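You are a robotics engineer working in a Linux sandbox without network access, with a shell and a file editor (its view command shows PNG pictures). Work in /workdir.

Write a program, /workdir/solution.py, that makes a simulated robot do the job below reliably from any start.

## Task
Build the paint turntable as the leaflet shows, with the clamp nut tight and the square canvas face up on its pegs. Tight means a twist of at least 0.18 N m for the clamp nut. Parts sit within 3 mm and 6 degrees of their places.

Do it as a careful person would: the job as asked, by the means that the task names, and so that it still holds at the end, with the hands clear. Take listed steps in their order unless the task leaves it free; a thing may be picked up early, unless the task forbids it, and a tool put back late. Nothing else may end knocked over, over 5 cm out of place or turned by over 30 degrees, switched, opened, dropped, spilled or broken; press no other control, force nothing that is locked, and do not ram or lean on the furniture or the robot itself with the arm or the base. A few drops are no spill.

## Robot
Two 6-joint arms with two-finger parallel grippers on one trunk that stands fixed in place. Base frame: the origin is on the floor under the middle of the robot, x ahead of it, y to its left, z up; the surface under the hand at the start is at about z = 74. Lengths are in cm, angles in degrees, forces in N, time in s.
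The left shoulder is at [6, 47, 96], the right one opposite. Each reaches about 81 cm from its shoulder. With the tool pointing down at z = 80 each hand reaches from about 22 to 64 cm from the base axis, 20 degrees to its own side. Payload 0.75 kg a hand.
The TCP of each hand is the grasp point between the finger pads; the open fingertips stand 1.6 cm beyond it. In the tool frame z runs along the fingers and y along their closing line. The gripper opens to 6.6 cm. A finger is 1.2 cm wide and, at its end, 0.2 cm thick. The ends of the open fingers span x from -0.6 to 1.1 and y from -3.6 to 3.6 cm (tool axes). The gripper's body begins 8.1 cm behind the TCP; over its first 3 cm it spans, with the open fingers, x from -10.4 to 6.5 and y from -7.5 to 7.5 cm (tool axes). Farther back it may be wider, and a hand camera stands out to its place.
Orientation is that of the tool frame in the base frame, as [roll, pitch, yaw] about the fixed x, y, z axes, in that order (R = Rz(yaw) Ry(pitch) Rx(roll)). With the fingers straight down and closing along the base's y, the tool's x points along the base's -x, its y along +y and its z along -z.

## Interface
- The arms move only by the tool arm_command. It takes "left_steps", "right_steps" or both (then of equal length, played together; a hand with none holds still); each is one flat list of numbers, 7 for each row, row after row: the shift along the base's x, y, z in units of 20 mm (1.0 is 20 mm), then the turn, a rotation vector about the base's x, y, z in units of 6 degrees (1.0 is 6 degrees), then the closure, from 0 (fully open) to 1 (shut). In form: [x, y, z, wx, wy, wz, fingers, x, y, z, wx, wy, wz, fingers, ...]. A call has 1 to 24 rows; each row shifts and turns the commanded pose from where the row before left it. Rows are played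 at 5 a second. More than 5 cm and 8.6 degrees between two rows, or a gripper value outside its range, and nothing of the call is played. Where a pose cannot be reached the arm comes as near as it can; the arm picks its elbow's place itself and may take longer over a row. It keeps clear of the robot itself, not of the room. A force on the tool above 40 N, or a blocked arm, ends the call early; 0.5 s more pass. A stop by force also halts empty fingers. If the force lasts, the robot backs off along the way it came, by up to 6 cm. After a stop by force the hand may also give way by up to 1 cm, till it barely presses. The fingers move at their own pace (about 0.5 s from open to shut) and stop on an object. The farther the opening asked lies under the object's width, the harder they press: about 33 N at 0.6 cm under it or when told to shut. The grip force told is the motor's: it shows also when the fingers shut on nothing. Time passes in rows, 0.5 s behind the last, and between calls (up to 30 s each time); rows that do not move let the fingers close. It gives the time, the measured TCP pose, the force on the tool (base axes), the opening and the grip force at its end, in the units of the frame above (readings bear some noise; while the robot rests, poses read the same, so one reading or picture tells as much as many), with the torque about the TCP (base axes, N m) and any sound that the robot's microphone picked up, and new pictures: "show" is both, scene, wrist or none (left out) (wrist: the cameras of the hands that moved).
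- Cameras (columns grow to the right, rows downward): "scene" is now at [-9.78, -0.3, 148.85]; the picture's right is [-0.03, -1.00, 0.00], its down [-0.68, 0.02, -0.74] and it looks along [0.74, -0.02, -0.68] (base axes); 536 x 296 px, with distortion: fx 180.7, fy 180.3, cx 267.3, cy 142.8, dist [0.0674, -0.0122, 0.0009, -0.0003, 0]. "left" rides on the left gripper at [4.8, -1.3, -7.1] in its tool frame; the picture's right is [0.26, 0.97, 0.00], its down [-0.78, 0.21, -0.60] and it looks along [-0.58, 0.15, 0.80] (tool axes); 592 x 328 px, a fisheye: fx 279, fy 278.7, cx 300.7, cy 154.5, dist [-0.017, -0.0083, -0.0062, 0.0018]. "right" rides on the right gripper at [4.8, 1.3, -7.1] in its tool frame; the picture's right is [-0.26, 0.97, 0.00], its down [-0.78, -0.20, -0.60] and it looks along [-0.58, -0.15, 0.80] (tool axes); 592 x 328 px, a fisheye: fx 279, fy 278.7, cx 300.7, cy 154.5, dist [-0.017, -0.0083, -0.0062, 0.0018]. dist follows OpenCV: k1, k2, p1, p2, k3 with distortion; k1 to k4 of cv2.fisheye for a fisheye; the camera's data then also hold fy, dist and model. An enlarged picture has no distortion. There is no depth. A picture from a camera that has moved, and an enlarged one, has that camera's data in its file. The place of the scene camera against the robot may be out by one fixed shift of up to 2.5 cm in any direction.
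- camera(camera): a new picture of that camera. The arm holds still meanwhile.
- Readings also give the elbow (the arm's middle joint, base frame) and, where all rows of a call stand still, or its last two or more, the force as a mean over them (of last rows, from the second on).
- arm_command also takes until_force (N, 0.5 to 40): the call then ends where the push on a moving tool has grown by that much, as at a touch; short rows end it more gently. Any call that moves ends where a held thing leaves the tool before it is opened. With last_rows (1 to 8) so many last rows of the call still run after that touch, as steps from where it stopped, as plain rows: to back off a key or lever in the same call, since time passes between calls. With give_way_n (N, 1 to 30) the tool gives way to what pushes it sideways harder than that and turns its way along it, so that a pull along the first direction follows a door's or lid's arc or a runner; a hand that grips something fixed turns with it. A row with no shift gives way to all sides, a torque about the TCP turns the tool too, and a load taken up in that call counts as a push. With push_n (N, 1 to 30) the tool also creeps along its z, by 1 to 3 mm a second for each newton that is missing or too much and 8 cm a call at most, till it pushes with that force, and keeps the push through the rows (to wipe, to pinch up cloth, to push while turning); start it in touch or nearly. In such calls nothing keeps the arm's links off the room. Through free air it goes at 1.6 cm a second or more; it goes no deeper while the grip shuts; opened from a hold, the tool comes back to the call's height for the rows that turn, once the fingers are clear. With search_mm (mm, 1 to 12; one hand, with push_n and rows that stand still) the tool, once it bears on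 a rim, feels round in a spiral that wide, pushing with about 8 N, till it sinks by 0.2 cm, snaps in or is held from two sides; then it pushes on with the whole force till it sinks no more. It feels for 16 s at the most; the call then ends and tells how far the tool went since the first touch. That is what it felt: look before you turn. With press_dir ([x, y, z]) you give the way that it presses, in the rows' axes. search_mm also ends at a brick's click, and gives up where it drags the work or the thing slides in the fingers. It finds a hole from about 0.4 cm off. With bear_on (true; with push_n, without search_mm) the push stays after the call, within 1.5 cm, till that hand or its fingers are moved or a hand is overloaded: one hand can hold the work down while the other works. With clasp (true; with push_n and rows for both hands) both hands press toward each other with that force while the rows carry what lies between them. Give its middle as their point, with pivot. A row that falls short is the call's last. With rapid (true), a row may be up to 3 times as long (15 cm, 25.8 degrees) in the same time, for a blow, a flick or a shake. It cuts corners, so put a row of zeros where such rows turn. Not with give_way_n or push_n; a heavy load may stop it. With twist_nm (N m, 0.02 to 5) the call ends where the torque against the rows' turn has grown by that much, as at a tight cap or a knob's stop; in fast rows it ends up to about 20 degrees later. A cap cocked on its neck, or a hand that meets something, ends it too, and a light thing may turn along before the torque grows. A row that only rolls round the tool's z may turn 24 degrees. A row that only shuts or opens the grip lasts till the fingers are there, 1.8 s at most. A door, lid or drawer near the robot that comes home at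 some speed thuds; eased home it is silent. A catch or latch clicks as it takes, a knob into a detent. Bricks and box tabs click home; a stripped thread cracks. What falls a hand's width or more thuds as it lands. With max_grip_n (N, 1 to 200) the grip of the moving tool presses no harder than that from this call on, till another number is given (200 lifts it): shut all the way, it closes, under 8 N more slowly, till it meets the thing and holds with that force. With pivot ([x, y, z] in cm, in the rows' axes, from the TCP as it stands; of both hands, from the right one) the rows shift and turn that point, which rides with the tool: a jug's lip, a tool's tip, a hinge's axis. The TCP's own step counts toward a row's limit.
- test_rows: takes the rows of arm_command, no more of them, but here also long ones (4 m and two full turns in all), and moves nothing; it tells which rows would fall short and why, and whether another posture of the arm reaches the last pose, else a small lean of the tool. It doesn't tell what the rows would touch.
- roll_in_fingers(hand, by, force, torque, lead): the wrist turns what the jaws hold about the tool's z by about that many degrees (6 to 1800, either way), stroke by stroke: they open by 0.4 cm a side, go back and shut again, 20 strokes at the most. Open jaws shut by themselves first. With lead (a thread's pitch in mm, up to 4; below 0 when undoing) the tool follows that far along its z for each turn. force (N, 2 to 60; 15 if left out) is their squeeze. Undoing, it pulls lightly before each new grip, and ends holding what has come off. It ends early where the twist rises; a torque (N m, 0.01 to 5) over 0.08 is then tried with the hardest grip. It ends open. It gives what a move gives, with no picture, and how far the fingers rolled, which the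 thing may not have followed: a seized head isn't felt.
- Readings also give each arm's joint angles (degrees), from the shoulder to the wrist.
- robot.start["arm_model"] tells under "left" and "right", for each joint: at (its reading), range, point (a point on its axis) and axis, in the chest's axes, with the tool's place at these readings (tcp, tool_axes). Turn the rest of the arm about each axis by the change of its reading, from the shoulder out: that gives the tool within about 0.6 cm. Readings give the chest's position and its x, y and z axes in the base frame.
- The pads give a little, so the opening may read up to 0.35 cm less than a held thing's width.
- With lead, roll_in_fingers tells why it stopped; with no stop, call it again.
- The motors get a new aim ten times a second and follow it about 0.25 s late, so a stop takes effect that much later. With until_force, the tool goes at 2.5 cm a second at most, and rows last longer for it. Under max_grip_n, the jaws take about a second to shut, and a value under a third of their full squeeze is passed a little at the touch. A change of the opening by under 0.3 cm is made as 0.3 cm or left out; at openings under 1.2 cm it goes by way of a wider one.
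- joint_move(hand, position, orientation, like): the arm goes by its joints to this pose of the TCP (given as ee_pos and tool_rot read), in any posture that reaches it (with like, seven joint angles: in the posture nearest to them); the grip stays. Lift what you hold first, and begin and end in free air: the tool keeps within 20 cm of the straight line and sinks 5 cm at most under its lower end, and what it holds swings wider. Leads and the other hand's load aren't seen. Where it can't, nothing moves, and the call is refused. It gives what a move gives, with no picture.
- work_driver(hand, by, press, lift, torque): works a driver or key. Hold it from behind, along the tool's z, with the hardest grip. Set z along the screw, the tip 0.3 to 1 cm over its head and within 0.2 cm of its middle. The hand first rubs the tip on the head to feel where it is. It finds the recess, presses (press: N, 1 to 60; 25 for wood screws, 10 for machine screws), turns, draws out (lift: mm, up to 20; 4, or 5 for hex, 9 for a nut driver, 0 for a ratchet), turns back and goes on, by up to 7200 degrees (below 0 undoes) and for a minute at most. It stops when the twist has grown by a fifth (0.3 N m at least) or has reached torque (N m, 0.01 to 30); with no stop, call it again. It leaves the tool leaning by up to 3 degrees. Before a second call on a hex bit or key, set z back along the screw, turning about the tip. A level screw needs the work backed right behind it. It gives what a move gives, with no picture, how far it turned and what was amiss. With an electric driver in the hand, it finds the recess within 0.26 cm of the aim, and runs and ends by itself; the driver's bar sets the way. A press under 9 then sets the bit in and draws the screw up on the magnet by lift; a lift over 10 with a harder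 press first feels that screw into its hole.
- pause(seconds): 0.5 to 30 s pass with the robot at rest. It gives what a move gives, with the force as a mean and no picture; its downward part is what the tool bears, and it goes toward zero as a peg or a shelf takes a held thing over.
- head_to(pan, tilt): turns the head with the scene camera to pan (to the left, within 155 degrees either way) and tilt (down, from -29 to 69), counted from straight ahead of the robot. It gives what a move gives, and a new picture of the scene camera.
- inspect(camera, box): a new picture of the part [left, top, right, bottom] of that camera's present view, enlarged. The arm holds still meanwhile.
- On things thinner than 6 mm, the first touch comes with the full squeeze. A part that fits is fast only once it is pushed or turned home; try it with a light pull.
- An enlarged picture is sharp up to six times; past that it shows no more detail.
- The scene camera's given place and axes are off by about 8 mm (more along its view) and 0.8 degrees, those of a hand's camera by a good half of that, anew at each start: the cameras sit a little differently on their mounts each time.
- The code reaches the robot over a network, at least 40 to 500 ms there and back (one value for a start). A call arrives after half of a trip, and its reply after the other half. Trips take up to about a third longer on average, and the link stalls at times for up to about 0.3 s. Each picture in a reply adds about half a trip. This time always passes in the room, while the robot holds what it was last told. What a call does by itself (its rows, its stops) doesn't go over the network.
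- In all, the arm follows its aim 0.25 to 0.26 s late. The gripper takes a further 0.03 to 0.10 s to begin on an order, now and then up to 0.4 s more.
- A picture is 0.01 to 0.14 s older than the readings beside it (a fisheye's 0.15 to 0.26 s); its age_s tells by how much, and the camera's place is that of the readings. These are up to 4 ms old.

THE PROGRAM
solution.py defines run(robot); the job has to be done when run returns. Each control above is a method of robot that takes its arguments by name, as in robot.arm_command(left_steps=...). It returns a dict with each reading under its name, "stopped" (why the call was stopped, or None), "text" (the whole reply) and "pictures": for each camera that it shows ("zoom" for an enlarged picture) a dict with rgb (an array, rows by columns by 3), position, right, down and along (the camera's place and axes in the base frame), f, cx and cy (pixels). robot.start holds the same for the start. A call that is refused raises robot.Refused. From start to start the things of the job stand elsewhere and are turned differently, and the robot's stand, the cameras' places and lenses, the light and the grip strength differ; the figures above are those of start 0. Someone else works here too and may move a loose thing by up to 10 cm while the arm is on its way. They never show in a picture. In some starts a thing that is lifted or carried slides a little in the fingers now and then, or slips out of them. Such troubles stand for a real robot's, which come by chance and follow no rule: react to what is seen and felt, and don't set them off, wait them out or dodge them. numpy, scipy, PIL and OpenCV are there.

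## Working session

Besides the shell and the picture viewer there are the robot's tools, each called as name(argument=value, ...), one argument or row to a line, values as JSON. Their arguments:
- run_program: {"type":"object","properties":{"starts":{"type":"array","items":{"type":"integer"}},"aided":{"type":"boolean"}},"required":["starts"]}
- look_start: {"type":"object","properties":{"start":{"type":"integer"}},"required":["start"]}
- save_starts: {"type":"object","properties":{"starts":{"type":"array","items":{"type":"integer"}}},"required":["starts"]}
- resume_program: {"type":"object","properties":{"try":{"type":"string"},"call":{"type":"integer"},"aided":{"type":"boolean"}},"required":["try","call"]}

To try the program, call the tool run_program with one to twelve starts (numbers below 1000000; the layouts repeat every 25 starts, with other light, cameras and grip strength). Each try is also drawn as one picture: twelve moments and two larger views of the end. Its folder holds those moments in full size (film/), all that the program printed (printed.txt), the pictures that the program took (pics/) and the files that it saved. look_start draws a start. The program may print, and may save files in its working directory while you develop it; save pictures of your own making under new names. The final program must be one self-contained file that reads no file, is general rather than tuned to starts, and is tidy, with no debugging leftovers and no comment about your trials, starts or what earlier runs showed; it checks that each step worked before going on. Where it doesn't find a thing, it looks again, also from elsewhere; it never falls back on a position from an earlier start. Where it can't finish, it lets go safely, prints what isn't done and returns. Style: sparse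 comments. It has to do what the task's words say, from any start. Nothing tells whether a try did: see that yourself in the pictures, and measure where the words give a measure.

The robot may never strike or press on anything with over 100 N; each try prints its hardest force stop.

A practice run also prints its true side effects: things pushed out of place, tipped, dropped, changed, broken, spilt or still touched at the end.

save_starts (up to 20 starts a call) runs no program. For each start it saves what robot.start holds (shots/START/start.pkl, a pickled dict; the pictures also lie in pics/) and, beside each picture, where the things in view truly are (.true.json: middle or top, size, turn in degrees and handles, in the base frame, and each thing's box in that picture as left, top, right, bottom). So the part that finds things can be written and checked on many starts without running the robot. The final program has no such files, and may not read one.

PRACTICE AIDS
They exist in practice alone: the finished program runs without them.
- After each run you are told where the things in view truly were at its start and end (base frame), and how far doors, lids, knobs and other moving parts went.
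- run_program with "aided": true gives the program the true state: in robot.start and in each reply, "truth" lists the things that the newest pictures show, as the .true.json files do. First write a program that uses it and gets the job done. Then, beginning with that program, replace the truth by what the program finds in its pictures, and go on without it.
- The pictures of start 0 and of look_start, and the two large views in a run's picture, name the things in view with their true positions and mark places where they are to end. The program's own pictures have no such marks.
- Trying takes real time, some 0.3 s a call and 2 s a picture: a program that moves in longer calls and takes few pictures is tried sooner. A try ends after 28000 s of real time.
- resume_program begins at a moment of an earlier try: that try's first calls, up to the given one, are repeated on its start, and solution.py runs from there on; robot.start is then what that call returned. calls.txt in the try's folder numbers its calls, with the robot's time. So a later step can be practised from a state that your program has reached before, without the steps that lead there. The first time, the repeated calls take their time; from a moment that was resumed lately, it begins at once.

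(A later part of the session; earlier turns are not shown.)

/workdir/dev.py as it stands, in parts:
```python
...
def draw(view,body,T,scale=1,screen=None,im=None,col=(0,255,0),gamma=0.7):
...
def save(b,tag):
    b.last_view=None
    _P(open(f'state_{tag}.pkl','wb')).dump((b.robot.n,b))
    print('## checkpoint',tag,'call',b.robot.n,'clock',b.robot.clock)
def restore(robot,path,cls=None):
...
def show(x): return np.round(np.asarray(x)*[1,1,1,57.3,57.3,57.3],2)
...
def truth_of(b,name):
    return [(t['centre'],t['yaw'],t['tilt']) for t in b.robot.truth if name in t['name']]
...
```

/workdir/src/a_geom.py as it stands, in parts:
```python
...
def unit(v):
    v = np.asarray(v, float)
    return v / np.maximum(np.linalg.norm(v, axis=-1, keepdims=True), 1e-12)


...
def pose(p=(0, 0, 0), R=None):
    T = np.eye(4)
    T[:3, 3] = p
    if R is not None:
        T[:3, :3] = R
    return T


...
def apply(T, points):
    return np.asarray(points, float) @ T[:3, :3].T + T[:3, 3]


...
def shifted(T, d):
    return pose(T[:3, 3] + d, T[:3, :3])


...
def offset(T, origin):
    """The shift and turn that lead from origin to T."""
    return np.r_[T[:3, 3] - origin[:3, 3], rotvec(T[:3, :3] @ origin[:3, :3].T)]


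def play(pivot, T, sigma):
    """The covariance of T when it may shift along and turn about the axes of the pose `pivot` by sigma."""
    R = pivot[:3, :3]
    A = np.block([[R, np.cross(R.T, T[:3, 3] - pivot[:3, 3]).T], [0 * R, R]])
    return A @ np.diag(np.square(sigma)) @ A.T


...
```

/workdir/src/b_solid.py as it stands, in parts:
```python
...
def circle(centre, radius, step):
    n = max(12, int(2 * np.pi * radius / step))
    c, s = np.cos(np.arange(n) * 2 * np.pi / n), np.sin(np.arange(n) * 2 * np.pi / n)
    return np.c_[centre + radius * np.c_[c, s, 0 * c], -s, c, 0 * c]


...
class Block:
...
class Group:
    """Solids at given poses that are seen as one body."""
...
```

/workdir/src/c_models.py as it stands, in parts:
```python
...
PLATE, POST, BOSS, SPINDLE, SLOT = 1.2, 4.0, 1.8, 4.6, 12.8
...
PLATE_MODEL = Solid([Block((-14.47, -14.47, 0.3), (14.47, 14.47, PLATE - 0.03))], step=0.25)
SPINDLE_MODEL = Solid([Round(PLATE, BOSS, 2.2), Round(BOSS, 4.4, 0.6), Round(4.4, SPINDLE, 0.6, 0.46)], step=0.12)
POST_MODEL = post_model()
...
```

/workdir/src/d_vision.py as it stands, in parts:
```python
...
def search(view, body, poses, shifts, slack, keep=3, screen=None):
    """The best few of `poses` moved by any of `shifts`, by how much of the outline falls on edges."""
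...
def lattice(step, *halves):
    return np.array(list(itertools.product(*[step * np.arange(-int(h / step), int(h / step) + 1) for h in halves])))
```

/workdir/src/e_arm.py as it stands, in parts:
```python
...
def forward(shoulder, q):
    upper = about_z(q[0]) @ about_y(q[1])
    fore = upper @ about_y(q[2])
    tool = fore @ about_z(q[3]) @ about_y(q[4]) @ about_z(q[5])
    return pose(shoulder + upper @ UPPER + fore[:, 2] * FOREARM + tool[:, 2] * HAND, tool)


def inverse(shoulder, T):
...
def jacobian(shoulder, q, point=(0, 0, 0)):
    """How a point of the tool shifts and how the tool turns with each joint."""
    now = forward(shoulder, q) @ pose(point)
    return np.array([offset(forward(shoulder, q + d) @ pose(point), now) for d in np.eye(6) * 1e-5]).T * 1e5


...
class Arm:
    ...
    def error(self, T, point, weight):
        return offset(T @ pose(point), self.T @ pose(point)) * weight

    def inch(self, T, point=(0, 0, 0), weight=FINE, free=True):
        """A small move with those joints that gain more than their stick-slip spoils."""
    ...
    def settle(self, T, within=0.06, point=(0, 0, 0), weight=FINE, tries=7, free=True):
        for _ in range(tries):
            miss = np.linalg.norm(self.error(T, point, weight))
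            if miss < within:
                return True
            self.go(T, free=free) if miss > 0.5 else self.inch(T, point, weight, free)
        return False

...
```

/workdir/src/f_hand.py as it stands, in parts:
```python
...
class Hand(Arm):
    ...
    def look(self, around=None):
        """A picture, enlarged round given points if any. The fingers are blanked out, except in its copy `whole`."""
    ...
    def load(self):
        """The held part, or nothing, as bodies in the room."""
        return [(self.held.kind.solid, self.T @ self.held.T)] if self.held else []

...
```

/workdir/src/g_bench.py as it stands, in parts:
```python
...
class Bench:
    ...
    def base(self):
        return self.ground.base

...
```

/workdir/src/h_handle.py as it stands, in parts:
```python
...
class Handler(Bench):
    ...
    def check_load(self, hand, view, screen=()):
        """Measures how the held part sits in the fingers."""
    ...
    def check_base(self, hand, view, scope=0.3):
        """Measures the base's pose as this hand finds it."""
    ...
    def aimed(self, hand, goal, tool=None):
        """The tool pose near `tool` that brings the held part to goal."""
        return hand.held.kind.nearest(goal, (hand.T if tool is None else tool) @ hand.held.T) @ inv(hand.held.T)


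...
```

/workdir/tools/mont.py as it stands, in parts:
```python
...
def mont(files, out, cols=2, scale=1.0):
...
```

resume_program(
  try="020_start0",
  call=49,
  aided=true,
)

```text
start 0: the program ran to its end; ended at 148 s after 26 calls; force stops 0; side effects: spin bearing is still touched; picture: runs/022_start0/film.png
truly, at the start (base frame, cm): thrust bearing middle [30.4, 17.9, 75.4], turned 171.0 degrees; turntable hub middle [40.3, 24.5, 77.5], turned -90.0 degrees; turntable arm middle [51.3, 28.6, 75.5], turned -80.0 degrees; turntable arm middle [56.8, 26.0, 75.5], turned -90.0 degrees; thick washer middle [43.8, 15.3, 75.1], turned 20.0 degrees; canvas peg middle [40.2, 19.5, 77.0], turned -88.0 degrees; canvas peg middle [61.5, 31.9, 77.0], turned -167.0 degrees; canvas peg middle [48.7, 14.2, 77.0], turned -155.0 degrees; canvas peg middle [29.1, 27.6, 77.0], turned 117.0 degrees; square canvas middle [45.8, -41.6, 82.5], turned -90.0 degrees; splash wall middle [45.8, -21.9, 80.4], turned 0.0 degrees; splash wall middle [45.8, -26.4, 80.4], turned 0.0 degrees; splash wall middle [45.8, -30.9, 80.4], turned 0.0 degrees; splash wall middle [45.8, -35.4, 80.4], turned 0.0 degrees; clamp nut middle [63.6, 27.0, 75.2], turned 63.0 degrees; turntable base middle [45.8, -4.0, 77.2], turned -90.0 degrees
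truly, at the end (base frame, cm): thrust bearing middle [45.7, -4.0, 80.4], turned 134.0 degrees; turntable hub middle [40.3, 24.5, 77.5], turned -90.0 degrees; turntable arm middle [51.3, 28.6, 75.5], turned -80.0 degrees; turntable arm middle [56.8, 26.0, 75.5], turned -90.0 degrees; thick washer middle [43.8, 15.3, 75.1], turned 20.0 degrees; canvas peg middle [40.2, 19.5, 77.0], turned -88.0 degrees; canvas peg middle [61.5, 31.9, 77.0], turned -167.0 degrees; canvas peg middle [48.7, 14.2, 77.0], turned -155.0 degrees; canvas peg middle [29.1, 27.6, 77.0], turned 117.0 degrees; square canvas middle [45.8, -41.6, 82.5], turned -90.0 degrees; splash wall middle [45.8, -21.9, 80.4], turned 0.0 degrees; splash wall middle [45.8, -26.4, 80.4], turned 0.0 degrees; splash wall middle [45.8, -30.9, 80.4], turned 0.0 degrees; splash wall middle [45.8, -35.4, 80.4], turned 0.0 degrees; clamp nut middle [63.6, 27.0, 75.2], turned 63.0 degrees; turntable base middle [45.8, -4.0, 77.2], turned -90.0 degrees
[[ -0.12  -0.98   0.12  41.78]
 [ -0.71   0.17   0.68 -18.52]
 [ -0.69   0.    -0.72  87.9 ]
 [  0.     0.     0.     1.  ]]
## checkpoint hover call 71 clock 146.2
[([45.7, -4.0, 80.4], 134.0, 1)] [([45.8, -4.0, 77.2], -90.0, 0)]
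```

```bash
cd /workdir; cat > tmp/st1.py <<'E'
import sys; sys.path.insert(0,'/workdir')
from dev import *
D=pickle.load(open('runs/022_start0/D.pkl','rb'))
ims=[]
for name in ('left','right'):
    v,z=D[name],D[name+'z']
    scr=Group([(BEARING_MODEL,D['part'])])
    st=search(v,BASE,[D['base']],lattice(0.15,.6,.6,.6),3,1)[0]
    fb=Fit([v],BASE,st,[.5]*3+[.02]*3,(8,4,3),screen=scr)
    fb2=Fit([v,z],BASE,fb.T,[.5]*3+[.02]*3,(8,4,3),screen=scr)
    fs=Fit([z],SPINDLE_MODEL,fb.T,[.1]*3+[.002]*3,(8,4,3),screen=scr)
    mv=fb.T@inv(D['base'])
    vv=z.whole if name=='left' else z
    st=search(vv,BEARING_MODEL,[mv@D['part']],lattice(0.07,.3,.3,.3),3,1)[0]
    fp=Fit([vv],BEARING_MODEL,st,[.2]*3+[.03]*3,(8,4,3))
    for f in (fb,fb2,fs):
        rel=inv(f.T)@fp.T
        print(name,round(f.score,2),round(fp.score,2),rel[:3,3].round(3),rel[:3,2].round(3),'ray',unit(fp.T[:3,3]-v.T[:3,3]))
    im=draw(z,BASE,fb2.T,1,scr); ims.append(draw(vv,BEARING_MODEL,fp.T,1,im=im)); ims.append(draw(v,BASE,fb.T,1,scr))
print((inv(D['base'])@D['part'])[:3,3])
mont([ims[0],ims[2],ims[1],ims[3]],'tmp/m.png',2,1)
im=cv2.imread('tmp/m.png'); cv2.imwrite('tmp/m.png',im[:592+328])
E
python tmp/st1.py
```

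```text
left 0.63 0.82 [-0.12 -0.01  5.02] [0.   0.01 1.  ] ray [ 0.79 -0.3  -0.53]
left 0.56 0.82 [-0.08 -0.02  4.99] [0.   0.01 1.  ] ray [ 0.79 -0.3  -0.53]
left 0.26 0.82 [-0.09 -0.02  5.  ] [0.   0.01 1.  ] ray [ 0.79 -0.3  -0.53]
right 0.48 0.49 [-0.11  0.05  4.97] [-0.01  0.01  1.  ] ray [ 0.25  0.89 -0.39]
right 0.48 0.49 [-0.1   0.11  4.87] [-0.01  0.01  1.  ] ray [ 0.25  0.89 -0.39]
right 0.4 0.49 [-0.11  0.09  4.99] [-0.01  0.01  1.  ] ray [ 0.25  0.89 -0.39]
[-0.03 -0.03  4.97]
```

View /workdir/tmp/m.png

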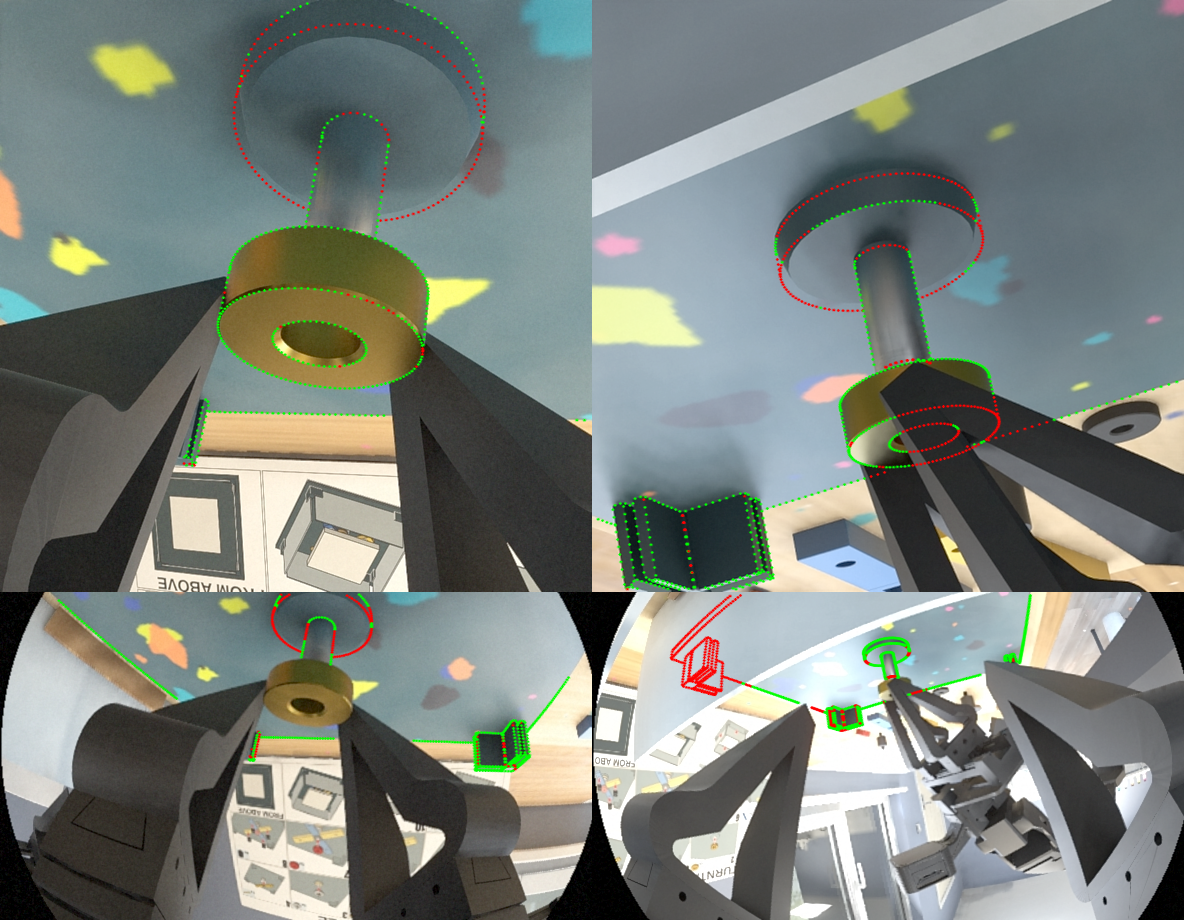

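```bash
cd /workdir; sed -i 's/SPINDLE_MODEL = Solid(\[Round(PLATE, BOSS, 2.2), /SPINDLE_MODEL = Solid([Round(PLATE, 1.66, 2.2), Round(1.66, BOSS, 2.2, 2.06), /' src/c_models.py
cat > solution.py <<'E'
import sys,time; sys.path.insert(0,'/workdir')
from dev import *
def run(robot):
    b=restore(robot,'/workdir/runs/022_start0/state_hover.pkl',Handler)
    h=b.left; o=b.right; seat=pose(EZ*BOSS); P=apply(b.base,[0,0,SPINDLE]); ims=[]
    def meas(tag):
        v=h.look(); b.check_load(h,v); b.check_base(h,v)
        rel=inv(b.base)@h.T@h.held.T
        z=o.look(P+Block((-1.8,-1.8,-1),(1.8,1.8,1.5)).corners); ims.append(draw(z,None,None,0.5))
        print(tag,'rel',rel[:3,3].round(2),rel[:2,2].round(3),'inhand',h.held.T[:3,3].round(2),'base',show(offset(b.base,b.ground.board))[:3],h.reply['left_contact_force'],truth_of(b,'bearing'))
    meas('start')
    tool=b.aimed(h,b.base@seat); h.settle(shifted(tool,EZ*3.1),0.05,h.held.T[:3,3]); meas('settled')
    tool=b.aimed(h,b.base@seat)
    for dz in (2.9,2.7,2.5,2.3,2.1,1.9,1.6,1.2,0.8,0.3):
        h.go(shifted(tool,EZ*dz),free=False); meas('%.1f %s'%(dz,show(offset(h.T,tool))[:3]))
    mont(ims,'dbg.jpg',4,1)
E
```

```text
(no output)
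```

resume_program(
  try="022_start0",
  call=71,
  aided=true,
)

```text
start 0: the program ran to its end; ended at 184 s after 41 calls; force stops 0; side effects: spin bearing is still touched; picture: runs/023_start0/film.png
truly, at the start (base frame, cm): thrust bearing middle [30.4, 17.9, 75.4], turned 171.0 degrees; turntable hub middle [40.3, 24.5, 77.5], turned -90.0 degrees; turntable arm middle [51.3, 28.6, 75.5], turned -80.0 degrees; turntable arm middle [56.8, 26.0, 75.5], turned -90.0 degrees; thick washer middle [43.8, 15.3, 75.1], turned 20.0 degrees; canvas peg middle [40.2, 19.5, 77.0], turned -88.0 degrees; canvas peg middle [61.5, 31.9, 77.0], turned -167.0 degrees; canvas peg middle [48.7, 14.2, 77.0], turned -155.0 degrees; canvas peg middle [29.1, 27.6, 77.0], turned 117.0 degrees; square canvas middle [45.8, -41.6, 82.5], turned -90.0 degrees; splash wall middle [45.8, -21.9, 80.4], turned 0.0 degrees; splash wall middle [45.8, -26.4, 80.4], turned 0.0 degrees; splash wall middle [45.8, -30.9, 80.4], turned 0.0 degrees; splash wall middle [45.8, -35.4, 80.4], turned 0.0 degrees; clamp nut middle [63.6, 27.0, 75.2], turned 63.0 degrees; turntable base middle [45.8, -4.0, 77.2], turned -90.0 degrees
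truly, at the end (base frame, cm): thrust bearing middle [45.9, -4.1, 79.5], turned 133.0 degrees; turntable hub middle [40.3, 24.5, 77.5], turned -90.0 degrees; turntable arm middle [51.3, 28.6, 75.5], turned -80.0 degrees; turntable arm middle [56.8, 26.0, 75.5], turned -90.0 degrees; thick washer middle [43.8, 15.3, 75.1], turned 20.0 degrees; canvas peg middle [40.2, 19.5, 77.0], turned -88.0 degrees; canvas peg middle [61.5, 31.9, 77.0], turned -167.0 degrees; canvas peg middle [48.7, 14.2, 77.0], turned -155.0 degrees; canvas peg middle [29.1, 27.6, 77.0], turned 117.0 degrees; square canvas middle [45.8, -41.6, 82.5], turned -90.0 degrees; splash wall middle [45.8, -21.8, 80.4], turned 0.0 degrees; splash wall middle [45.8, -26.3, 80.4], turned 0.0 degrees; splash wall middle [45.8, -30.8, 80.4], turned 0.0 degrees; splash wall middle [45.8, -35.3, 80.4], turned 0.0 degrees; clamp nut middle [63.6, 27.0, 75.2], turned 62.0 degrees; turntable base middle [45.8, -4.0, 77.2], turned -90.0 degrees
start rel [-0.02 -0.02  5.  ] [0.01 0.01] inhand [0.87 0.05 1.77] base [ 0.25 -0.2   0.17] [-1.0, -0.1, -0.1] [([45.7, -4.0, 80.4], 134.0, 1)]
settled rel [-0.    0.12  4.6 ] [-0.    0.01] inhand [0.94 0.03 1.74] base [ 0.2  -0.16  0.16] [-0.3, 1.4, -0.7] [([45.7, -3.8, 80.0], 134.0, 1)]
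2.9 [-0.03  0.02  2.87] rel [-0.03  0.06  4.69] [ 0.   -0.01] inhand [0.88 0.04 1.75] base [ 0.25 -0.2   0.17] [-0.2, 0.2, -0.2] [([45.7, -3.9, 80.1], 134.0, 1)]
2.7 [-0.05 -0.12  2.92] rel [-0.01 -0.1   4.72] [-0. -0.] inhand [0.87 0.06 1.8 ] base [ 0.26 -0.19  0.15] [-0.6, 1.5, -0.3] [([45.7, -4.1, 80.1], 133.0, 1)]
2.5 [ 0.03 -0.11  2.69] rel [ 0.08 -0.11  4.5 ] [-0.01  0.01] inhand [0.87 0.02 1.8 ] base [ 0.25 -0.23  0.15] [1.7, -3.0, 0.3] [([45.7, -4.1, 79.9], 134.0, 1)]
2.3 [-0.01 -0.07  2.57] rel [ 0.   -0.05  4.37] [-0.  0.] inhand [0.9  0.04 1.81] base [ 0.26 -0.21  0.13] [0.2, 0.1, -1.7] [([45.7, -4.0, 79.8], 134.0, 1)]
2.1 [ 0.03 -0.11  2.55] rel [ 0.06 -0.08  4.35] [-0.01  0.  ] inhand [0.86 0.05 1.81] base [ 0.29 -0.23  0.14] [-2.5, 3.0, 1.8] [([45.8, -4.1, 79.7], 134.0, 1)]
1.9 [ 0.08 -0.11  2.49] rel [ 0.09 -0.08  4.32] [ 0.02 -0.01] inhand [0.88 0.04 1.78] base [ 0.27 -0.22  0.14] [-3.3, 4.1, 2.7] [([45.8, -4.1, 79.7], 134.0, 1)]
1.6 [ 0.17 -0.17  2.33] rel [ 0.04 -0.05  4.32] [ 0.11 -0.08] inhand [0.92 0.06 1.56] base [ 0.3  -0.21  0.13] [-1.1, 1.2, 3.7] [([45.9, -4.1, 79.7], 134.0, 8)]
1.2 [ 0.29 -0.15  2.05] rel [0.03 0.02 4.23] [ 0.26 -0.16] inhand [0.92 0.04 1.32] base [ 0.31 -0.23  0.14] [-0.5, 2.7, 0.9] [([45.9, -4.1, 79.6], 134.0, 18)]
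0.8 [ 0.3  -0.18  1.59] rel [-0.01  0.03  4.1 ] [ 0.34 -0.21] inhand [0.79 0.03 0.93] base [ 0.24 -0.22  0.2 ] [-0.5, 1.5, 2.4] [([45.9, -4.1, 79.5], 133.0, 22)]
0.3 [ 0.38 -0.22  1.24] rel [ 0.03 -0.    4.13] [ 0.31 -0.2 ] inhand [0.61 0.03 0.59] base [ 0.23 -0.2   0.2 ] [0.7, 1.8, 3.0] [([45.9, -4.1, 79.5], 133.0, 22)]
```

```bash
cd /workdir; cat runs/023_start0/printed.txt
```

```text
start rel [-0.02 -0.02  5.  ] [0.01 0.01] inhand [0.87 0.05 1.77] base [ 0.25 -0.2   0.17] [-1.0, -0.1, -0.1] [([45.7, -4.0, 80.4], 134.0, 1)]
settled rel [-0.    0.12  4.6 ] [-0.    0.01] inhand [0.94 0.03 1.74] base [ 0.2  -0.16  0.16] [-0.3, 1.4, -0.7] [([45.7, -3.8, 80.0], 134.0, 1)]
2.9 [-0.03  0.02  2.87] rel [-0.03  0.06  4.69] [ 0.   -0.01] inhand [0.88 0.04 1.75] base [ 0.25 -0.2   0.17] [-0.2, 0.2, -0.2] [([45.7, -3.9, 80.1], 134.0, 1)]
2.7 [-0.05 -0.12  2.92] rel [-0.01 -0.1   4.72] [-0. -0.] inhand [0.87 0.06 1.8 ] base [ 0.26 -0.19  0.15] [-0.6, 1.5, -0.3] [([45.7, -4.1, 80.1], 133.0, 1)]
2.5 [ 0.03 -0.11  2.69] rel [ 0.08 -0.11  4.5 ] [-0.01  0.01] inhand [0.87 0.02 1.8 ] base [ 0.25 -0.23  0.15] [1.7, -3.0, 0.3] [([45.7, -4.1, 79.9], 134.0, 1)]
2.3 [-0.01 -0.07  2.57] rel [ 0.   -0.05  4.37] [-0.  0.] inhand [0.9  0.04 1.81] base [ 0.26 -0.21  0.13] [0.2, 0.1, -1.7] [([45.7, -4.0, 79.8], 134.0, 1)]
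2.1 [ 0.03 -0.11  2.55] rel [ 0.06 -0.08  4.35] [-0.01  0.  ] inhand [0.86 0.05 1.81] base [ 0.29 -0.23  0.14] [-2.5, 3.0, 1.8] [([45.8, -4.1, 79.7], 134.0, 1)]
1.9 [ 0.08 -0.11  2.49] rel [ 0.09 -0.08  4.32] [ 0.02 -0.01] inhand [0.88 0.04 1.78] base [ 0.27 -0.22  0.14] [-3.3, 4.1, 2.7] [([45.8, -4.1, 79.7], 134.0, 1)]
1.6 [ 0.17 -0.17  2.33] rel [ 0.04 -0.05  4.32] [ 0.11 -0.08] inhand [0.92 0.06 1.56] base [ 0.3  -0.21  0.13] [-1.1, 1.2, 3.7] [([45.9, -4.1, 79.7], 134.0, 8)]
1.2 [ 0.29 -0.15  2.05] rel [0.03 0.02 4.23] [ 0.26 -0.16] inhand [0.92 0.04 1.32] base [ 0.31 -0.23  0.14] [-0.5, 2.7, 0.9] [([45.9, -4.1, 79.6], 134.0, 18)]
0.8 [ 0.3  -0.18  1.59] rel [-0.01  0.03  4.1 ] [ 0.34 -0.21] inhand [0.79 0.03 0.93] base [ 0.24 -0.22  0.2 ] [-0.5, 1.5, 2.4] [([45.9, -4.1, 79.5], 133.0, 22)]
0.3 [ 0.38 -0.22  1.24] rel [ 0.03 -0.    4.13] [ 0.31 -0.2 ] inhand [0.61 0.03 0.59] base [ 0.23 -0.2   0.2 ] [0.7, 1.8, 3.0] [([45.9, -4.1, 79.5], 133.0, 22)]
```

```bash
cd /workdir; cat > solution.py <<'E'
import sys,time; sys.path.insert(0,'/workdir')
from dev import *
def run(robot):
    b=restore(robot,'/workdir/runs/022_start0/state_hover.pkl',Handler)
    h=b.left; seat=pose(EZ*BOSS); tool=b.aimed(h,b.base@seat); P=h.held.T[:3,3]
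    f0=Arm.follow
    def f(s,path,free=True):
        q0=s.read.copy(); f0(s,path,free); print('  want',(path[-1]-q0)/DEG,'miss',(s.read-path[-1])/DEG,'err',-s.error(GOAL[0],P,1)[:3])
    Arm.follow=f; GOAL=[None]
    print(h.read/DEG,h.friction.state[:12]/DEG,h.friction.state[12:])
    for dz in (5.0,4.7,4.4,4.1,3.8,3.5):
        GOAL[0]=shifted(tool,EZ*dz); print(dz)
        if dz==5: h.go(GOAL[0])
        for _ in range(3): h.inch(GOAL[0],P)
    print(h.friction.state[:12]/DEG,h.friction.state[12:])
    pickle.dump(b.robot.log,open('log.pkl','wb'))
E
```

```text
(no output)
```

resume_program(
  try="022_start0",
  call=71,
  aided=true,
)

```text
start 0: the program ran to its end; ended at 176 s after 19 calls; force stops 0; side effects: spin bearing is still touched; picture: runs/024_start0/film.png
truly, at the start (base frame, cm): thrust bearing middle [30.4, 17.9, 75.4], turned 171.0 degrees; turntable hub middle [40.3, 24.5, 77.5], turned -90.0 degrees; turntable arm middle [51.3, 28.6, 75.5], turned -80.0 degrees; turntable arm middle [56.8, 26.0, 75.5], turned -90.0 degrees; thick washer middle [43.8, 15.3, 75.1], turned 20.0 degrees; canvas peg middle [40.2, 19.5, 77.0], turned -88.0 degrees; canvas peg middle [61.5, 31.9, 77.0], turned -167.0 degrees; canvas peg middle [48.7, 14.2, 77.0], turned -155.0 degrees; canvas peg middle [29.1, 27.6, 77.0], turned 117.0 degrees; square canvas middle [45.8, -41.6, 82.5], turned -90.0 degrees; splash wall middle [45.8, -21.9, 80.4], turned 0.0 degrees; splash wall middle [45.8, -26.4, 80.4], turned 0.0 degrees; splash wall middle [45.8, -30.9, 80.4], turned 0.0 degrees; splash wall middle [45.8, -35.4, 80.4], turned 0.0 degrees; clamp nut middle [63.6, 27.0, 75.2], turned 63.0 degrees; turntable base middle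 [45.8, -4.0, 77.2], turned -90.0 degrees
truly, at the end (base frame, cm): thrust bearing middle [45.7, -4.0, 80.8], turned 134.0 degrees; turntable hub middle [40.3, 24.5, 77.5], turned -90.0 degrees; turntable arm middle [51.3, 28.6, 75.5], turned -80.0 degrees; turntable arm middle [56.8, 26.0, 75.5], turned -90.0 degrees; thick washer middle [43.8, 15.3, 75.1], turned 20.0 degrees; canvas peg middle [40.2, 19.5, 77.0], turned -88.0 degrees; canvas peg middle [61.5, 31.9, 77.0], turned -167.0 degrees; canvas peg middle [48.7, 14.2, 77.0], turned -155.0 degrees; canvas peg middle [29.1, 27.6, 77.0], turned 117.0 degrees; square canvas middle [45.8, -41.6, 82.5], turned -90.0 degrees; splash wall middle [45.8, -21.9, 80.4], turned 0.0 degrees; splash wall middle [45.8, -26.4, 80.4], turned 0.0 degrees; splash wall middle [45.8, -30.9, 80.4], turned 0.0 degrees; splash wall middle [45.8, -35.4, 80.4], turned 0.0 degrees; clamp nut middle [63.6, 27.0, 75.2], turned 63.0 degrees; turntable base middle [45.8, -4.0, 77.2], turned -90.0 degrees
[-57.62  50.2   64.11  26.98  35.4  -42.22] [ 0.15 -1.09  0.12  0.52 -0.64 -0.72  0.12  0.66  0.41  0.12  0.15  0.13] [-0.06 -0.24 -0.13]
5.0
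  want [ 0.   -1.64 -0.62 -1.07  2.23  1.54] miss [-0.    0.77  0.01  0.27 -0.14 -0.45] err [-0.05  0.14 -0.83]
  want [ 0.   -0.78  0.   -0.27  0.15  0.45] miss [ 0.   -0.19  0.27 -0.12 -0.35 -0.03] err [-0.05 -0.05  0.07]
  want [ 0.    0.09  0.    0.29  0.   -0.14] miss [-0.01 -0.08  0.25  0.   -0.16 -0.37] err [-0.06  0.03 -0.06]
  want [ 0.    0.    0.    0.22 -0.14  0.14] miss [ 0.02 -0.03  0.04  0.09 -0.09 -0.14] err [0.03 0.   0.01]
4.7
  want [ 0.    0.31  0.    0.   -0.18  0.  ] miss [-0.03  0.02  0.16 -0.13 -0.09 -0.11] err [-0.09  0.02 -0.14]
  want [ 0.    0.    0.    0.39 -0.15 -0.17] miss [ 0.01  0.02 -0.   -0.05 -0.15  0.11] err [ 0.01 -0.05 -0.08]
  want [0.   0.   0.   0.   0.13 0.  ] miss [ 0.01 -0.03  0.07 -0.02 -0.15 -0.02] err [-0.   -0.03 -0.09]
4.4
  want [ 0.    0.16  0.    0.1   0.   -0.2 ] miss [-0.01  0.07  0.   -0.1  -0.01  0.2 ] err [-0.04  0.01 -0.05]
  want [ 0.    0.    0.    0.18 -0.08 -0.25] miss [ 0.01  0.    0.32  0.44 -0.4  -0.63] err [ 0.03  0.05 -0.14]
  want [ 0.   -0.13  0.   -0.25  0.    0.44] miss [-0.    0.01  0.07 -0.16  0.1   0.04] err [-0.07  0.05 -0.1 ]
4.1
  want [ 0.    0.26  0.    0.35 -0.39 -0.29] miss [ 0.   -0.22  0.22 -0.05  0.09 -0.3 ] err [-0.05  0.08  0.08]
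  want [ 0.    0.56 -1.13 -0.64  1.01  1.01] miss [-0.01 -0.05  0.34  0.2   0.1  -0.14] err [-0.08  0.18 -0.17]
  want [ 0.    0.    0.    0.16 -0.58 -0.23] miss [-0.02 -0.   -0.01  0.35  0.05 -0.37] err [ 0.05  0.02 -0.04]
3.8
  want [ 0.    0.25  0.   -0.17 -0.19  0.16] miss [ 0.03  0.04 -0.03 -0.48  0.28  0.38] err [-0.1   0.07 -0.12]
  want [ 0.    0.    0.    0.37 -0.3  -0.27] miss [-0.02 -0.02 -0.08  0.02  0.22 -0.24] err [-0.    0.02  0.01]
  want [0.   0.   0.   0.   0.   0.13] miss [-0.   -0.   -0.01  0.01 -0.01 -0.13] err [0.   0.01 0.02]
3.5
  want [ 0.    0.33  0.    0.13 -0.28  0.  ] miss [ 0.01 -0.   -0.1  -0.24  0.17  0.39] err [-0.02  0.    0.03]
  want [ 0.    0.    0.    0.    0.   -0.07] miss [ 0.01 -0.01  0.01  0.11 -0.09 -0.12] err [ 0.02 -0.01  0.05]
  want [0. 0. 0. 0. 0. 0.] miss [-0.03  0.02 -0.08 -0.01  0.01  0.  ] err [ 0.01 -0.06  0.08]
[ 0.22 -1.13 -0.31  0.42 -0.52 -0.31  0.11  1.03  0.43  0.09  0.22  0.08] [-0.16 -0.22 -0.03]
```

```bash
cd /workdir; cat > solution.py <<'E'
import sys,time; sys.path.insert(0,'/workdir')
from dev import *
def run(robot):
    b=restore(robot,'/workdir/runs/022_start0/state_hover.pkl',Handler)
    h=b.left; h.go(shifted(h.T,EZ*4))
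    q0=inverse(h.shoulder,h.aim); amp=np.array([.5,1.3,.8,.6,.6,.6])*DEG; per=np.array([36,44,40,28,32,24])
    L=[]
    for k in range(100):
        ph=(k/per+0.25)%1; tri=np.where(ph<.5,4*ph-1,3-4*ph)
        q=q0+amp*tri
        h.play([forward(h.shoulder,q)]*3)
        L.append(np.r_[q,h.read,h.reply['left_contact_force'],h.reply['left_wrist_torque'],b.robot.clock])
    np.save('L.npy',np.array(L)); print(h.reply['text'])
E
```

```text
(no output)
```

resume_program(
  try="022_start0",
  call=71,
  aided=true,
)

```text
start 0: the program ran to its end; ended at 281 s after 101 calls; force stops 0; side effects: spin bearing is still touched; picture: runs/025_start0/film.png
truly, at the start (base frame, cm): thrust bearing middle [30.4, 17.9, 75.4], turned 171.0 degrees; turntable hub middle [40.3, 24.5, 77.5], turned -90.0 degrees; turntable arm middle [51.3, 28.6, 75.5], turned -80.0 degrees; turntable arm middle [56.8, 26.0, 75.5], turned -90.0 degrees; thick washer middle [43.8, 15.3, 75.1], turned 20.0 degrees; canvas peg middle [40.2, 19.5, 77.0], turned -88.0 degrees; canvas peg middle [61.5, 31.9, 77.0], turned -167.0 degrees; canvas peg middle [48.7, 14.2, 77.0], turned -155.0 degrees; canvas peg middle [29.1, 27.6, 77.0], turned 117.0 degrees; square canvas middle [45.8, -41.6, 82.5], turned -90.0 degrees; splash wall middle [45.8, -21.9, 80.4], turned 0.0 degrees; splash wall middle [45.8, -26.4, 80.4], turned 0.0 degrees; splash wall middle [45.8, -30.9, 80.4], turned 0.0 degrees; splash wall middle [45.8, -35.4, 80.4], turned 0.0 degrees; clamp nut middle [63.6, 27.0, 75.2], turned 63.0 degrees; turntable base middle [45.8, -4.0, 77.2], turned -90.0 degrees
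truly, at the end (base frame, cm): thrust bearing middle [45.2, -4.1, 83.3], turned 133.0 degrees; turntable hub middle [40.3, 24.5, 77.5], turned -90.0 degrees; turntable arm middle [51.3, 28.6, 75.5], turned -80.0 degrees; turntable arm middle [56.8, 26.0, 75.5], turned -90.0 degrees; thick washer middle [43.8, 15.3, 75.1], turned 20.0 degrees; canvas peg middle [40.2, 19.5, 77.0], turned -88.0 degrees; canvas peg middle [61.5, 31.9, 77.0], turned -167.0 degrees; canvas peg middle [48.7, 14.2, 77.0], turned -155.0 degrees; canvas peg middle [29.1, 27.6, 77.0], turned 117.0 degrees; square canvas middle [45.8, -41.6, 82.5], turned -90.0 degrees; splash wall middle [45.8, -21.9, 80.4], turned 0.0 degrees; splash wall middle [45.8, -26.4, 80.4], turned 0.0 degrees; splash wall middle [45.8, -30.9, 80.4], turned 0.0 degrees; splash wall middle [45.8, -35.4, 80.4], turned 0.0 degrees; clamp nut middle [63.6, 27.0, 75.2], turned 63.0 degrees; turntable base middle [45.8, -4.0, 77.2], turned -90.0 degrees
clock: 280.9
left_ee_pos: [44.72, -4.93, 85.09]
left_tool_rot: [178.0, 35.3, 145.7]
left_contact_force: [-2.3, 3.1, -0.1]
left_mean force: [-1.87, 3.47, 0.21]
left_wrist_torque: [-0.02, 0.0, 0.0]
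left_finger_gap: 3.0
left_gripper_force: 33.1
left_joint angles: [57.9, 47.6, 0.0, 62.8, -24.1, 40.0, 38.7]
left_elbow: [19.89, 24.82, 111.8]
right_ee_pos: [40.93, -18.34, 87.22]
right_tool_rot: [178.3, 42.6, -98.6]
right_contact_force: [-0.5, 0.4, 0.1]
right_mean force: [-0.13, 0.04, -0.01]
right_wrist_torque: [0.0, 0.0, 0.0]
right_finger_gap: 6.59
right_gripper_force: 0.2
right_joint angles: [24.5, 18.3, 0.0, 115.3, 63.0, 40.8, -105.5]
right_elbow: [19.7, -40.79, 122.6]
left joints allow a turn about the tool's z of: [210.0, -130.0]
chest position: [0.0, 0.0, 95.99]
chest axes: [[1.0, 0.0, 0.0], [0.0, 1.0, 0.0], [0.0, 0.0, 1.0]]
head pan, tilt: [-0.1, 45.9]
```

```bash
cd /workdir; python -c "import matplotlib; print(matplotlib.__version__)"; cat > tools/plot.py <<'E'
import numpy as np, cv2
def panel(series,w=400,h=260,title='',dots=True):
    im=np.full((h,w,3),255,np.uint8); X=np.hstack([s[0] for s in series]); Y=np.hstack([s[1] for s in series])
    x0,x1,y0,y1=X.min(),X.max()+1e-9,Y.min(),Y.max()+1e-9
    for (x,y),c in zip(series,[(200,0,0),(0,0,220),(0,150,0),(0,0,0),(200,0,200),(0,160,200)]):
        p=np.c_[(np.asarray(x)-x0)/(x1-x0)*(w-20)+10,h-18-(np.asarray(y)-y0)/(y1-y0)*(h-36)]
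        cv2.polylines(im,[np.rint(p*16).astype(np.int32)],False,c,1,cv2.LINE_AA,4)
        if dots:
            for u in p: cv2.circle(im,tuple(int(v) for v in u),2,c,-1)
    cv2.putText(im,'%s y %.2f..%.2f'%(title,y0,y1),(3,12),0,0.42,(0,0,0),1); cv2.putText(im,'x %.2f..%.2f'%(x0,x1),(3,h-3),0,0.42,(0,0,0),1)
    return im
E
cat > tmp/id.py <<'E'
import sys; sys.path.insert(0,'/workdir')
from dev import *
from tools.plot import panel
L=np.load(sys.argv[1]); sh=np.array([6,47,96.]); c,q=L[:,:6]/DEG,L[:,6:12]/DEG
tau=np.array([jacobian(sh,r[6:12]).T@np.r_[r[12:15]/100,r[15:18]] for r in L])
ims=[panel([(c[:,j]-c[0,j],q[:,j]-c[0,j])],title='q%d vs cmd'%j) for j in range(6)]+[panel([(c[:,j]-q[:,j],tau[:,j])],title='tau%d vs cmd-q'%j) for j in range(6)]
for j in range(6):
    p=np.polyfit(c[:,j]-q[:,j],tau[:,j],1); print(j,p,np.std(np.polyval(p,c[:,j]-q[:,j])-tau[:,j])/abs(p[0]))
mont(ims,'tmp/m.png',3,1)
E
python tmp/id.py runs/025_start0/L.npy; cat runs/025_start0/printed.txt
```

```text
0 [-1.21 -0.15] 0.24861364885860562
1 [-0.52 -0.03] 0.8570286352323434
2 [-1.07 -0.26] 0.5016425278936124
3 [-0.01 -0.05] 12.203501992863972
4 [-0.81 -0.24] 0.42683874225899016
5 [-0.04 -0.04] 0.5830203636961276
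clock: 280.9
left_ee_pos: [44.72, -4.93, 85.09]
left_tool_rot: [178.0, 35.3, 145.7]
left_contact_force: [-2.3, 3.1, -0.1]
left_mean force: [-1.87, 3.47, 0.21]
left_wrist_torque: [-0.02, 0.0, 0.0]
left_finger_gap: 3.0
left_gripper_force: 33.1
left_joint angles: [57.9, 47.6, 0.0, 62.8, -24.1, 40.0, 38.7]
left_elbow: [19.89, 24.82, 111.8]
right_ee_pos: [40.93, -18.34, 87.22]
right_tool_rot: [178.3, 42.6, -98.6]
right_contact_force: [-0.5, 0.4, 0.1]
right_mean force: [-0.13, 0.04, -0.01]
right_wrist_torque: [0.0, 0.0, 0.0]
right_finger_gap: 6.59
right_gripper_force: 0.2
right_joint angles: [24.5, 18.3, 0.0, 115.3, 63.0, 40.8, -105.5]
right_elbow: [19.7, -40.79, 122.6]
left joints allow a turn about the tool's z of: [210.0, -130.0]
chest position: [0.0, 0.0, 95.99]
chest axes: [[1.0, 0.0, 0.0], [0.0, 1.0, 0.0], [0.0, 0.0, 1.0]]
head pan, tilt: [-0.1, 45.9]Traceback (most recent call last):
  File "<string>", line 1, in <module>
    import matplotlib; print(matplotlib.__version__)
    ^^^^^^^^^^^^^^^^^
ModuleNotFoundError: No module named 'matplotlib'
```

View /workdir/tmp/m.png

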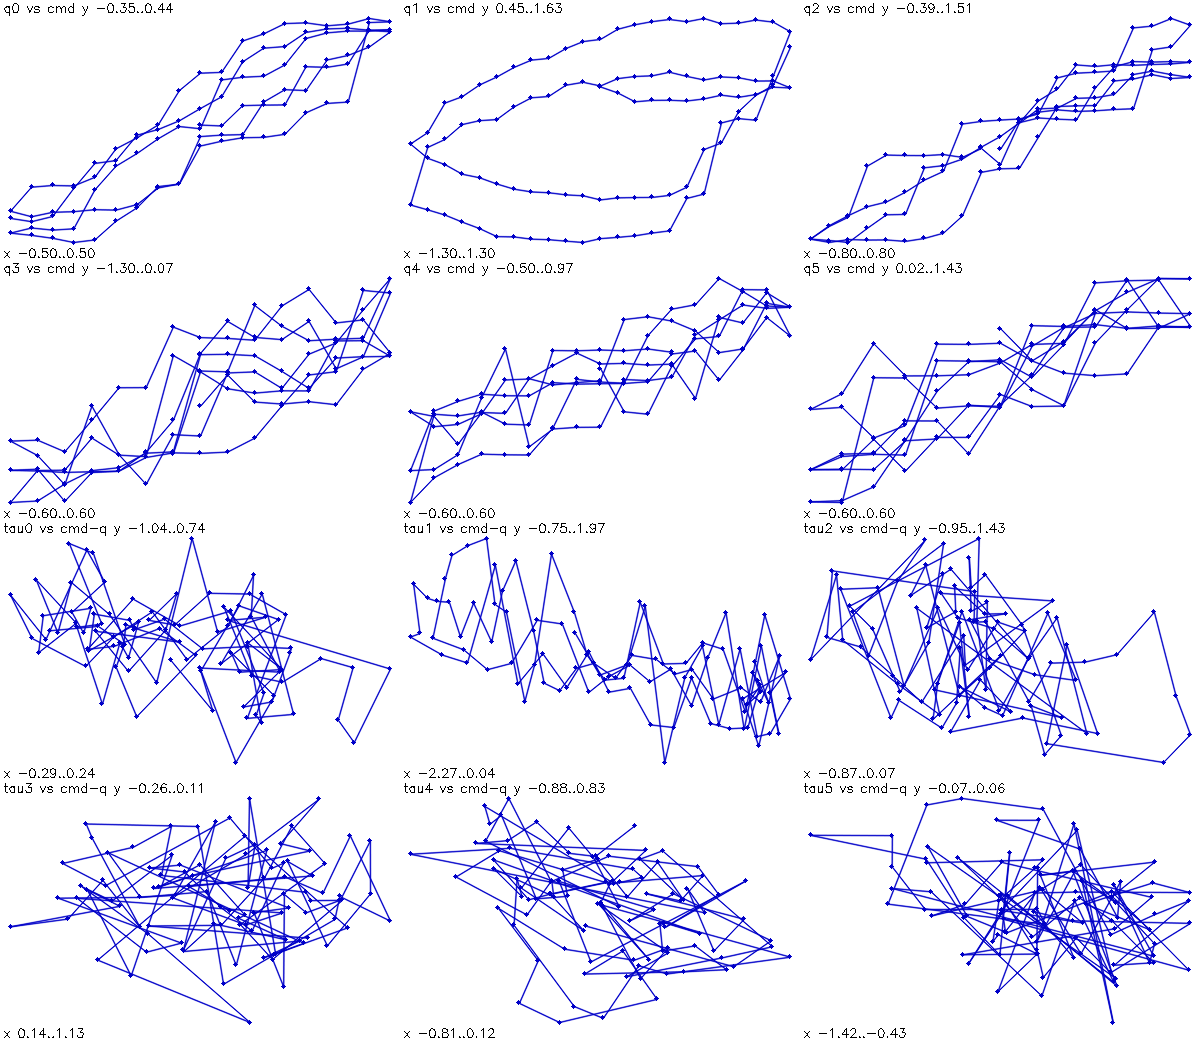

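```bash
cd /workdir; cat > tmp/id2.py <<'E'
import sys; sys.path.insert(0,'/workdir')
from dev import *
L=np.load(sys.argv[1]); sh=np.array([6,47,96.]); c,q=L[:,:6]/DEG,L[:,6:12]/DEG
last=0
for k in range(1,60):
    dq=q[k]-q[k-1]; o=show(offset(forward(sh,L[k,:6]),forward(sh,L[last,:6]))); trig=np.abs(dq[2:]).max()>0.06
    print(k,' '.join('%5.2f'%v for v in dq),'| %.2f %.2f'%(np.linalg.norm(o[:3]),np.linalg.norm(o[3:])),'*' if trig else ' ',' '.join('%5.2f'%v for v in (c[k]-q[k])) if trig else '')
    if trig: last=k
E
python tmp/id2.py runs/025_start0/L.npy
```

```text
1 -0.00 -0.03  0.25  0.19 -0.28 -0.20 | 0.22 0.33 * -0.01 -1.12 -0.57  0.60 -0.02 -0.81
2  0.07 -0.05  0.07 -0.17 -0.02  0.12 | 0.22 0.33 * -0.02 -0.95 -0.55  0.85  0.07 -0.83
3  0.00  0.01  0.02 -0.01  0.31  0.19 | 0.22 0.33 *  0.03 -0.84 -0.49  0.95 -0.17 -0.93
4  0.00  0.00 -0.01  0.01  0.18  0.12 | 0.22 0.33 *  0.08 -0.73 -0.40  1.02 -0.27 -0.94
5  0.14 -0.00  0.01 -0.02  0.02  0.09 | 0.23 0.33 *  0.00 -0.60 -0.33  1.13 -0.21 -0.93
6 -0.00  0.01  0.01  0.22  0.31 -0.00 | 0.23 0.33 *  0.06 -0.50 -0.26  1.00 -0.45 -0.83
7  0.01  0.02  0.01  0.10 -0.00  0.00 | 0.23 0.28 *  0.11 -0.40 -0.18  0.98 -0.37 -0.93
8  0.12 -0.01  0.50  0.20 -0.30 -0.20 | 0.23 0.33 *  0.04 -0.27 -0.61  0.69  0.01 -0.83
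9  0.00  0.01  0.02 -0.02  0.12 -0.21 | 0.19 0.23 *  0.10 -0.17 -0.55  0.63 -0.19 -0.72
10 -0.00  0.04  0.18  0.21 -0.20 -0.40 | 0.20 0.18 *  0.04 -0.09 -0.65  0.34 -0.06 -0.43
11  0.00 -0.00  0.06 -0.10 -0.02 -0.00 | 0.12 0.16 * -0.01  0.04 -0.79  0.35 -0.11 -0.52
12 -0.01  0.04 -0.06 -0.21  0.14  0.08 | 0.23 0.32 * -0.06 -0.12 -0.81  0.48 -0.33 -0.70
13 -0.02 -0.00 -0.02  0.01  0.06 -0.27 | 0.23 0.32 * -0.10 -0.24 -0.87  0.38 -0.47 -0.53
14 -0.09  0.02 -0.37  0.01  0.03  0.00 | 0.23 0.32 * -0.06 -0.37 -0.59  0.29 -0.57 -0.63
15 -0.04  0.00 -0.01  0.06 -0.02 -0.21 | 0.23 0.32 * -0.07 -0.50 -0.65  0.14 -0.62 -0.52
16 -0.00 -0.02 -0.01 -0.37 -0.40  0.20 | 0.23 0.33 * -0.12 -0.60 -0.73  0.42 -0.30 -0.82
17 -0.01  0.02 -0.04 -0.00 -0.01 -0.19 | 0.23 0.33 * -0.17 -0.73 -0.77  0.34 -0.36 -0.73
18 -0.17  0.02 -0.31 -0.20 -0.02  0.00 | 0.22 0.33 * -0.05 -0.88 -0.54  0.45 -0.42 -0.83
19  0.01 -0.02 -0.04 -0.19  0.04  0.00 | 0.22 0.28 * -0.12 -0.97 -0.58  0.56 -0.54 -0.73
20 -0.04 -0.00 -0.01  0.07 -0.23 -0.00 | 0.22 0.28 * -0.13 -1.09 -0.65  0.40 -0.39 -0.63
21 -0.05 -0.01 -0.01 -0.01  0.01  0.18 | 0.22 0.28 * -0.13 -1.20 -0.72  0.32 -0.47 -0.71
22 -0.05 -0.04 -0.02 -0.09 -0.21  0.01 | 0.23 0.34 * -0.14 -1.27 -0.77  0.50 -0.33 -0.62
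23 -0.08  0.02 -0.40 -0.18  0.18  0.21 | 0.23 0.34 * -0.11 -1.41 -0.45  0.76 -0.59 -0.73
24 -0.14 -0.02 -0.07  0.48  0.03 -0.02 | 0.23 0.34 * -0.03 -1.52 -0.46  0.37 -0.70 -0.62
25 -0.00 -0.06 -0.10 -0.30 -0.10  0.39 | 0.20 0.22 * -0.08 -1.57 -0.43  0.75 -0.52 -0.90
26  0.01 -0.01 -0.08 -0.18  0.01  0.12 | 0.20 0.22 * -0.14 -1.69 -0.43  1.02 -0.46 -0.92
27 -0.02 -0.05 -0.04  0.30  0.07  0.00 | 0.20 0.22 * -0.18 -1.76 -0.47  0.80 -0.46 -0.82
28 -0.01 -0.07 -0.08 -0.01  0.22  0.29 | 0.21 0.18 * -0.12 -1.81 -0.48  0.89 -0.60 -1.02
29 -0.01 -0.01 -0.09  0.39  0.01 -0.30 | 0.21 0.18 * -0.05 -1.92 -0.47  0.59 -0.54 -0.62
30 -0.01 -0.02 -0.12  0.01  0.09  0.00 | 0.21 0.18 *  0.02 -2.02 -0.44  0.67 -0.55 -0.53
31  0.01 -0.08 -0.01 -0.10  0.08  0.29 | 0.12 0.14 *  0.06 -2.06 -0.34  0.86 -0.56 -0.92
32  0.07 -0.04 -0.02  0.21 -0.07 -0.00 | 0.12 0.14 *  0.05 -2.13 -0.25  0.73 -0.41 -1.01
33  0.05 -0.30  0.12  0.07  0.00 -0.01 | 0.12 0.14 *  0.06 -1.94 -0.29  0.75 -0.34 -1.10
34  0.08 -0.03  0.11  0.20 -0.01 -0.39 | 0.23 0.28 *  0.04 -1.80 -0.32  0.63 -0.25 -0.81
35  0.01 -0.03  0.00  0.19  0.01 -0.20 | 0.23 0.28 *  0.09 -1.65 -0.25  0.53 -0.18 -0.71
36  0.14 -0.04  0.40 -0.37 -0.22  0.11 | 0.23 0.33 *  0.01 -1.50 -0.56  0.81  0.12 -0.92
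37  0.02 -0.03  0.02 -0.01  0.53 -0.01 | 0.23 0.33 *  0.05 -1.35 -0.50  0.73 -0.34 -1.01
38  0.01 -0.04  0.06 -0.01 -0.04 -0.19 | 0.23 0.33 *  0.09 -1.19 -0.48  0.65 -0.23 -0.92
39  0.00 -0.00  0.10  0.09  0.20 -0.31 | 0.23 0.33 *  0.14 -1.07 -0.50  0.48 -0.35 -0.71
40  0.01 -0.01  0.09  0.13 -0.10 -0.29 | 0.23 0.33 *  0.19 -0.94 -0.51  0.26 -0.18 -0.52
41  0.08 -0.00  0.12 -0.41  0.03 -0.09 | 0.20 0.22 *  0.17 -0.82 -0.54  0.58 -0.28 -0.53
42  0.03 -0.01  0.19  0.01 -0.31 -0.01 | 0.20 0.22 *  0.19 -0.69 -0.65  0.49 -0.05 -0.63
43  0.00 -0.01  0.10  0.09 -0.20 -0.00 | 0.19 0.17 *  0.24 -0.56 -0.67  0.31  0.07 -0.52
44  0.28  0.02  0.21 -0.62  0.19  0.78 | 0.19 0.17 *  0.01 -0.47 -0.80  0.85 -0.19 -1.21
45  0.00  0.01 -0.01  0.01 -0.02 -0.00 | 0.19 0.17   
46  0.01  0.01  0.01  0.10 -0.18 -0.19 | 0.38 0.36 * -0.00 -0.24 -0.64  0.56 -0.14 -0.81
47 -0.02  0.01 -0.01 -0.20 -0.01  0.01 | 0.20 0.21 * -0.04 -0.14 -0.55  0.67 -0.21 -0.73
48 -0.01  0.01  0.01 -0.00 -0.00 -0.00 | 0.20 0.21   
49  0.01  0.17  0.00 -0.20 -0.00  0.51 | 0.41 0.42 * -0.15 -0.09 -0.40  0.70 -0.35 -1.03
50 -0.00  0.02  0.01  0.01  0.01 -0.00 | 0.18 0.28   
51 -0.04  0.38  0.01  0.10 -0.09  0.01 | 0.25 0.49 * -0.22 -0.25 -0.42  0.76 -0.43 -0.84
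52 -0.03  0.02 -0.00  0.08  0.00 -0.02 | 0.09 0.23 * -0.25 -0.16 -0.50  0.76 -0.50 -0.72
53 -0.11 -0.01  0.00  0.02  0.01  0.02 | 0.09 0.23   
54 -0.00  0.23 -0.04  0.09 -0.05 -0.01 | 0.18 0.46 * -0.25 -0.15 -0.62  0.83 -0.61 -0.52
55 -0.06  0.23 -0.18  0.01 -0.06  0.00 | 0.09 0.06 * -0.24 -0.26 -0.52  0.90 -0.63 -0.62
56 -0.12  0.05 -0.27  0.60 -0.39 -0.29 | 0.23 0.30 * -0.18 -0.43 -0.33  0.39 -0.31 -0.43
57 -0.05  0.01  0.01  0.00  0.01 -0.01 | 0.19 0.17   
58 -0.04 -0.02  0.01 -0.01  0.10  0.02 | 0.39 0.33 * -0.20 -0.66 -0.50  0.57 -0.27 -0.63
59 -0.10 -0.00 -0.04 -0.10  0.37  0.08 | 0.19 0.16 * -0.16 -0.78 -0.55  0.75 -0.56 -0.81
```

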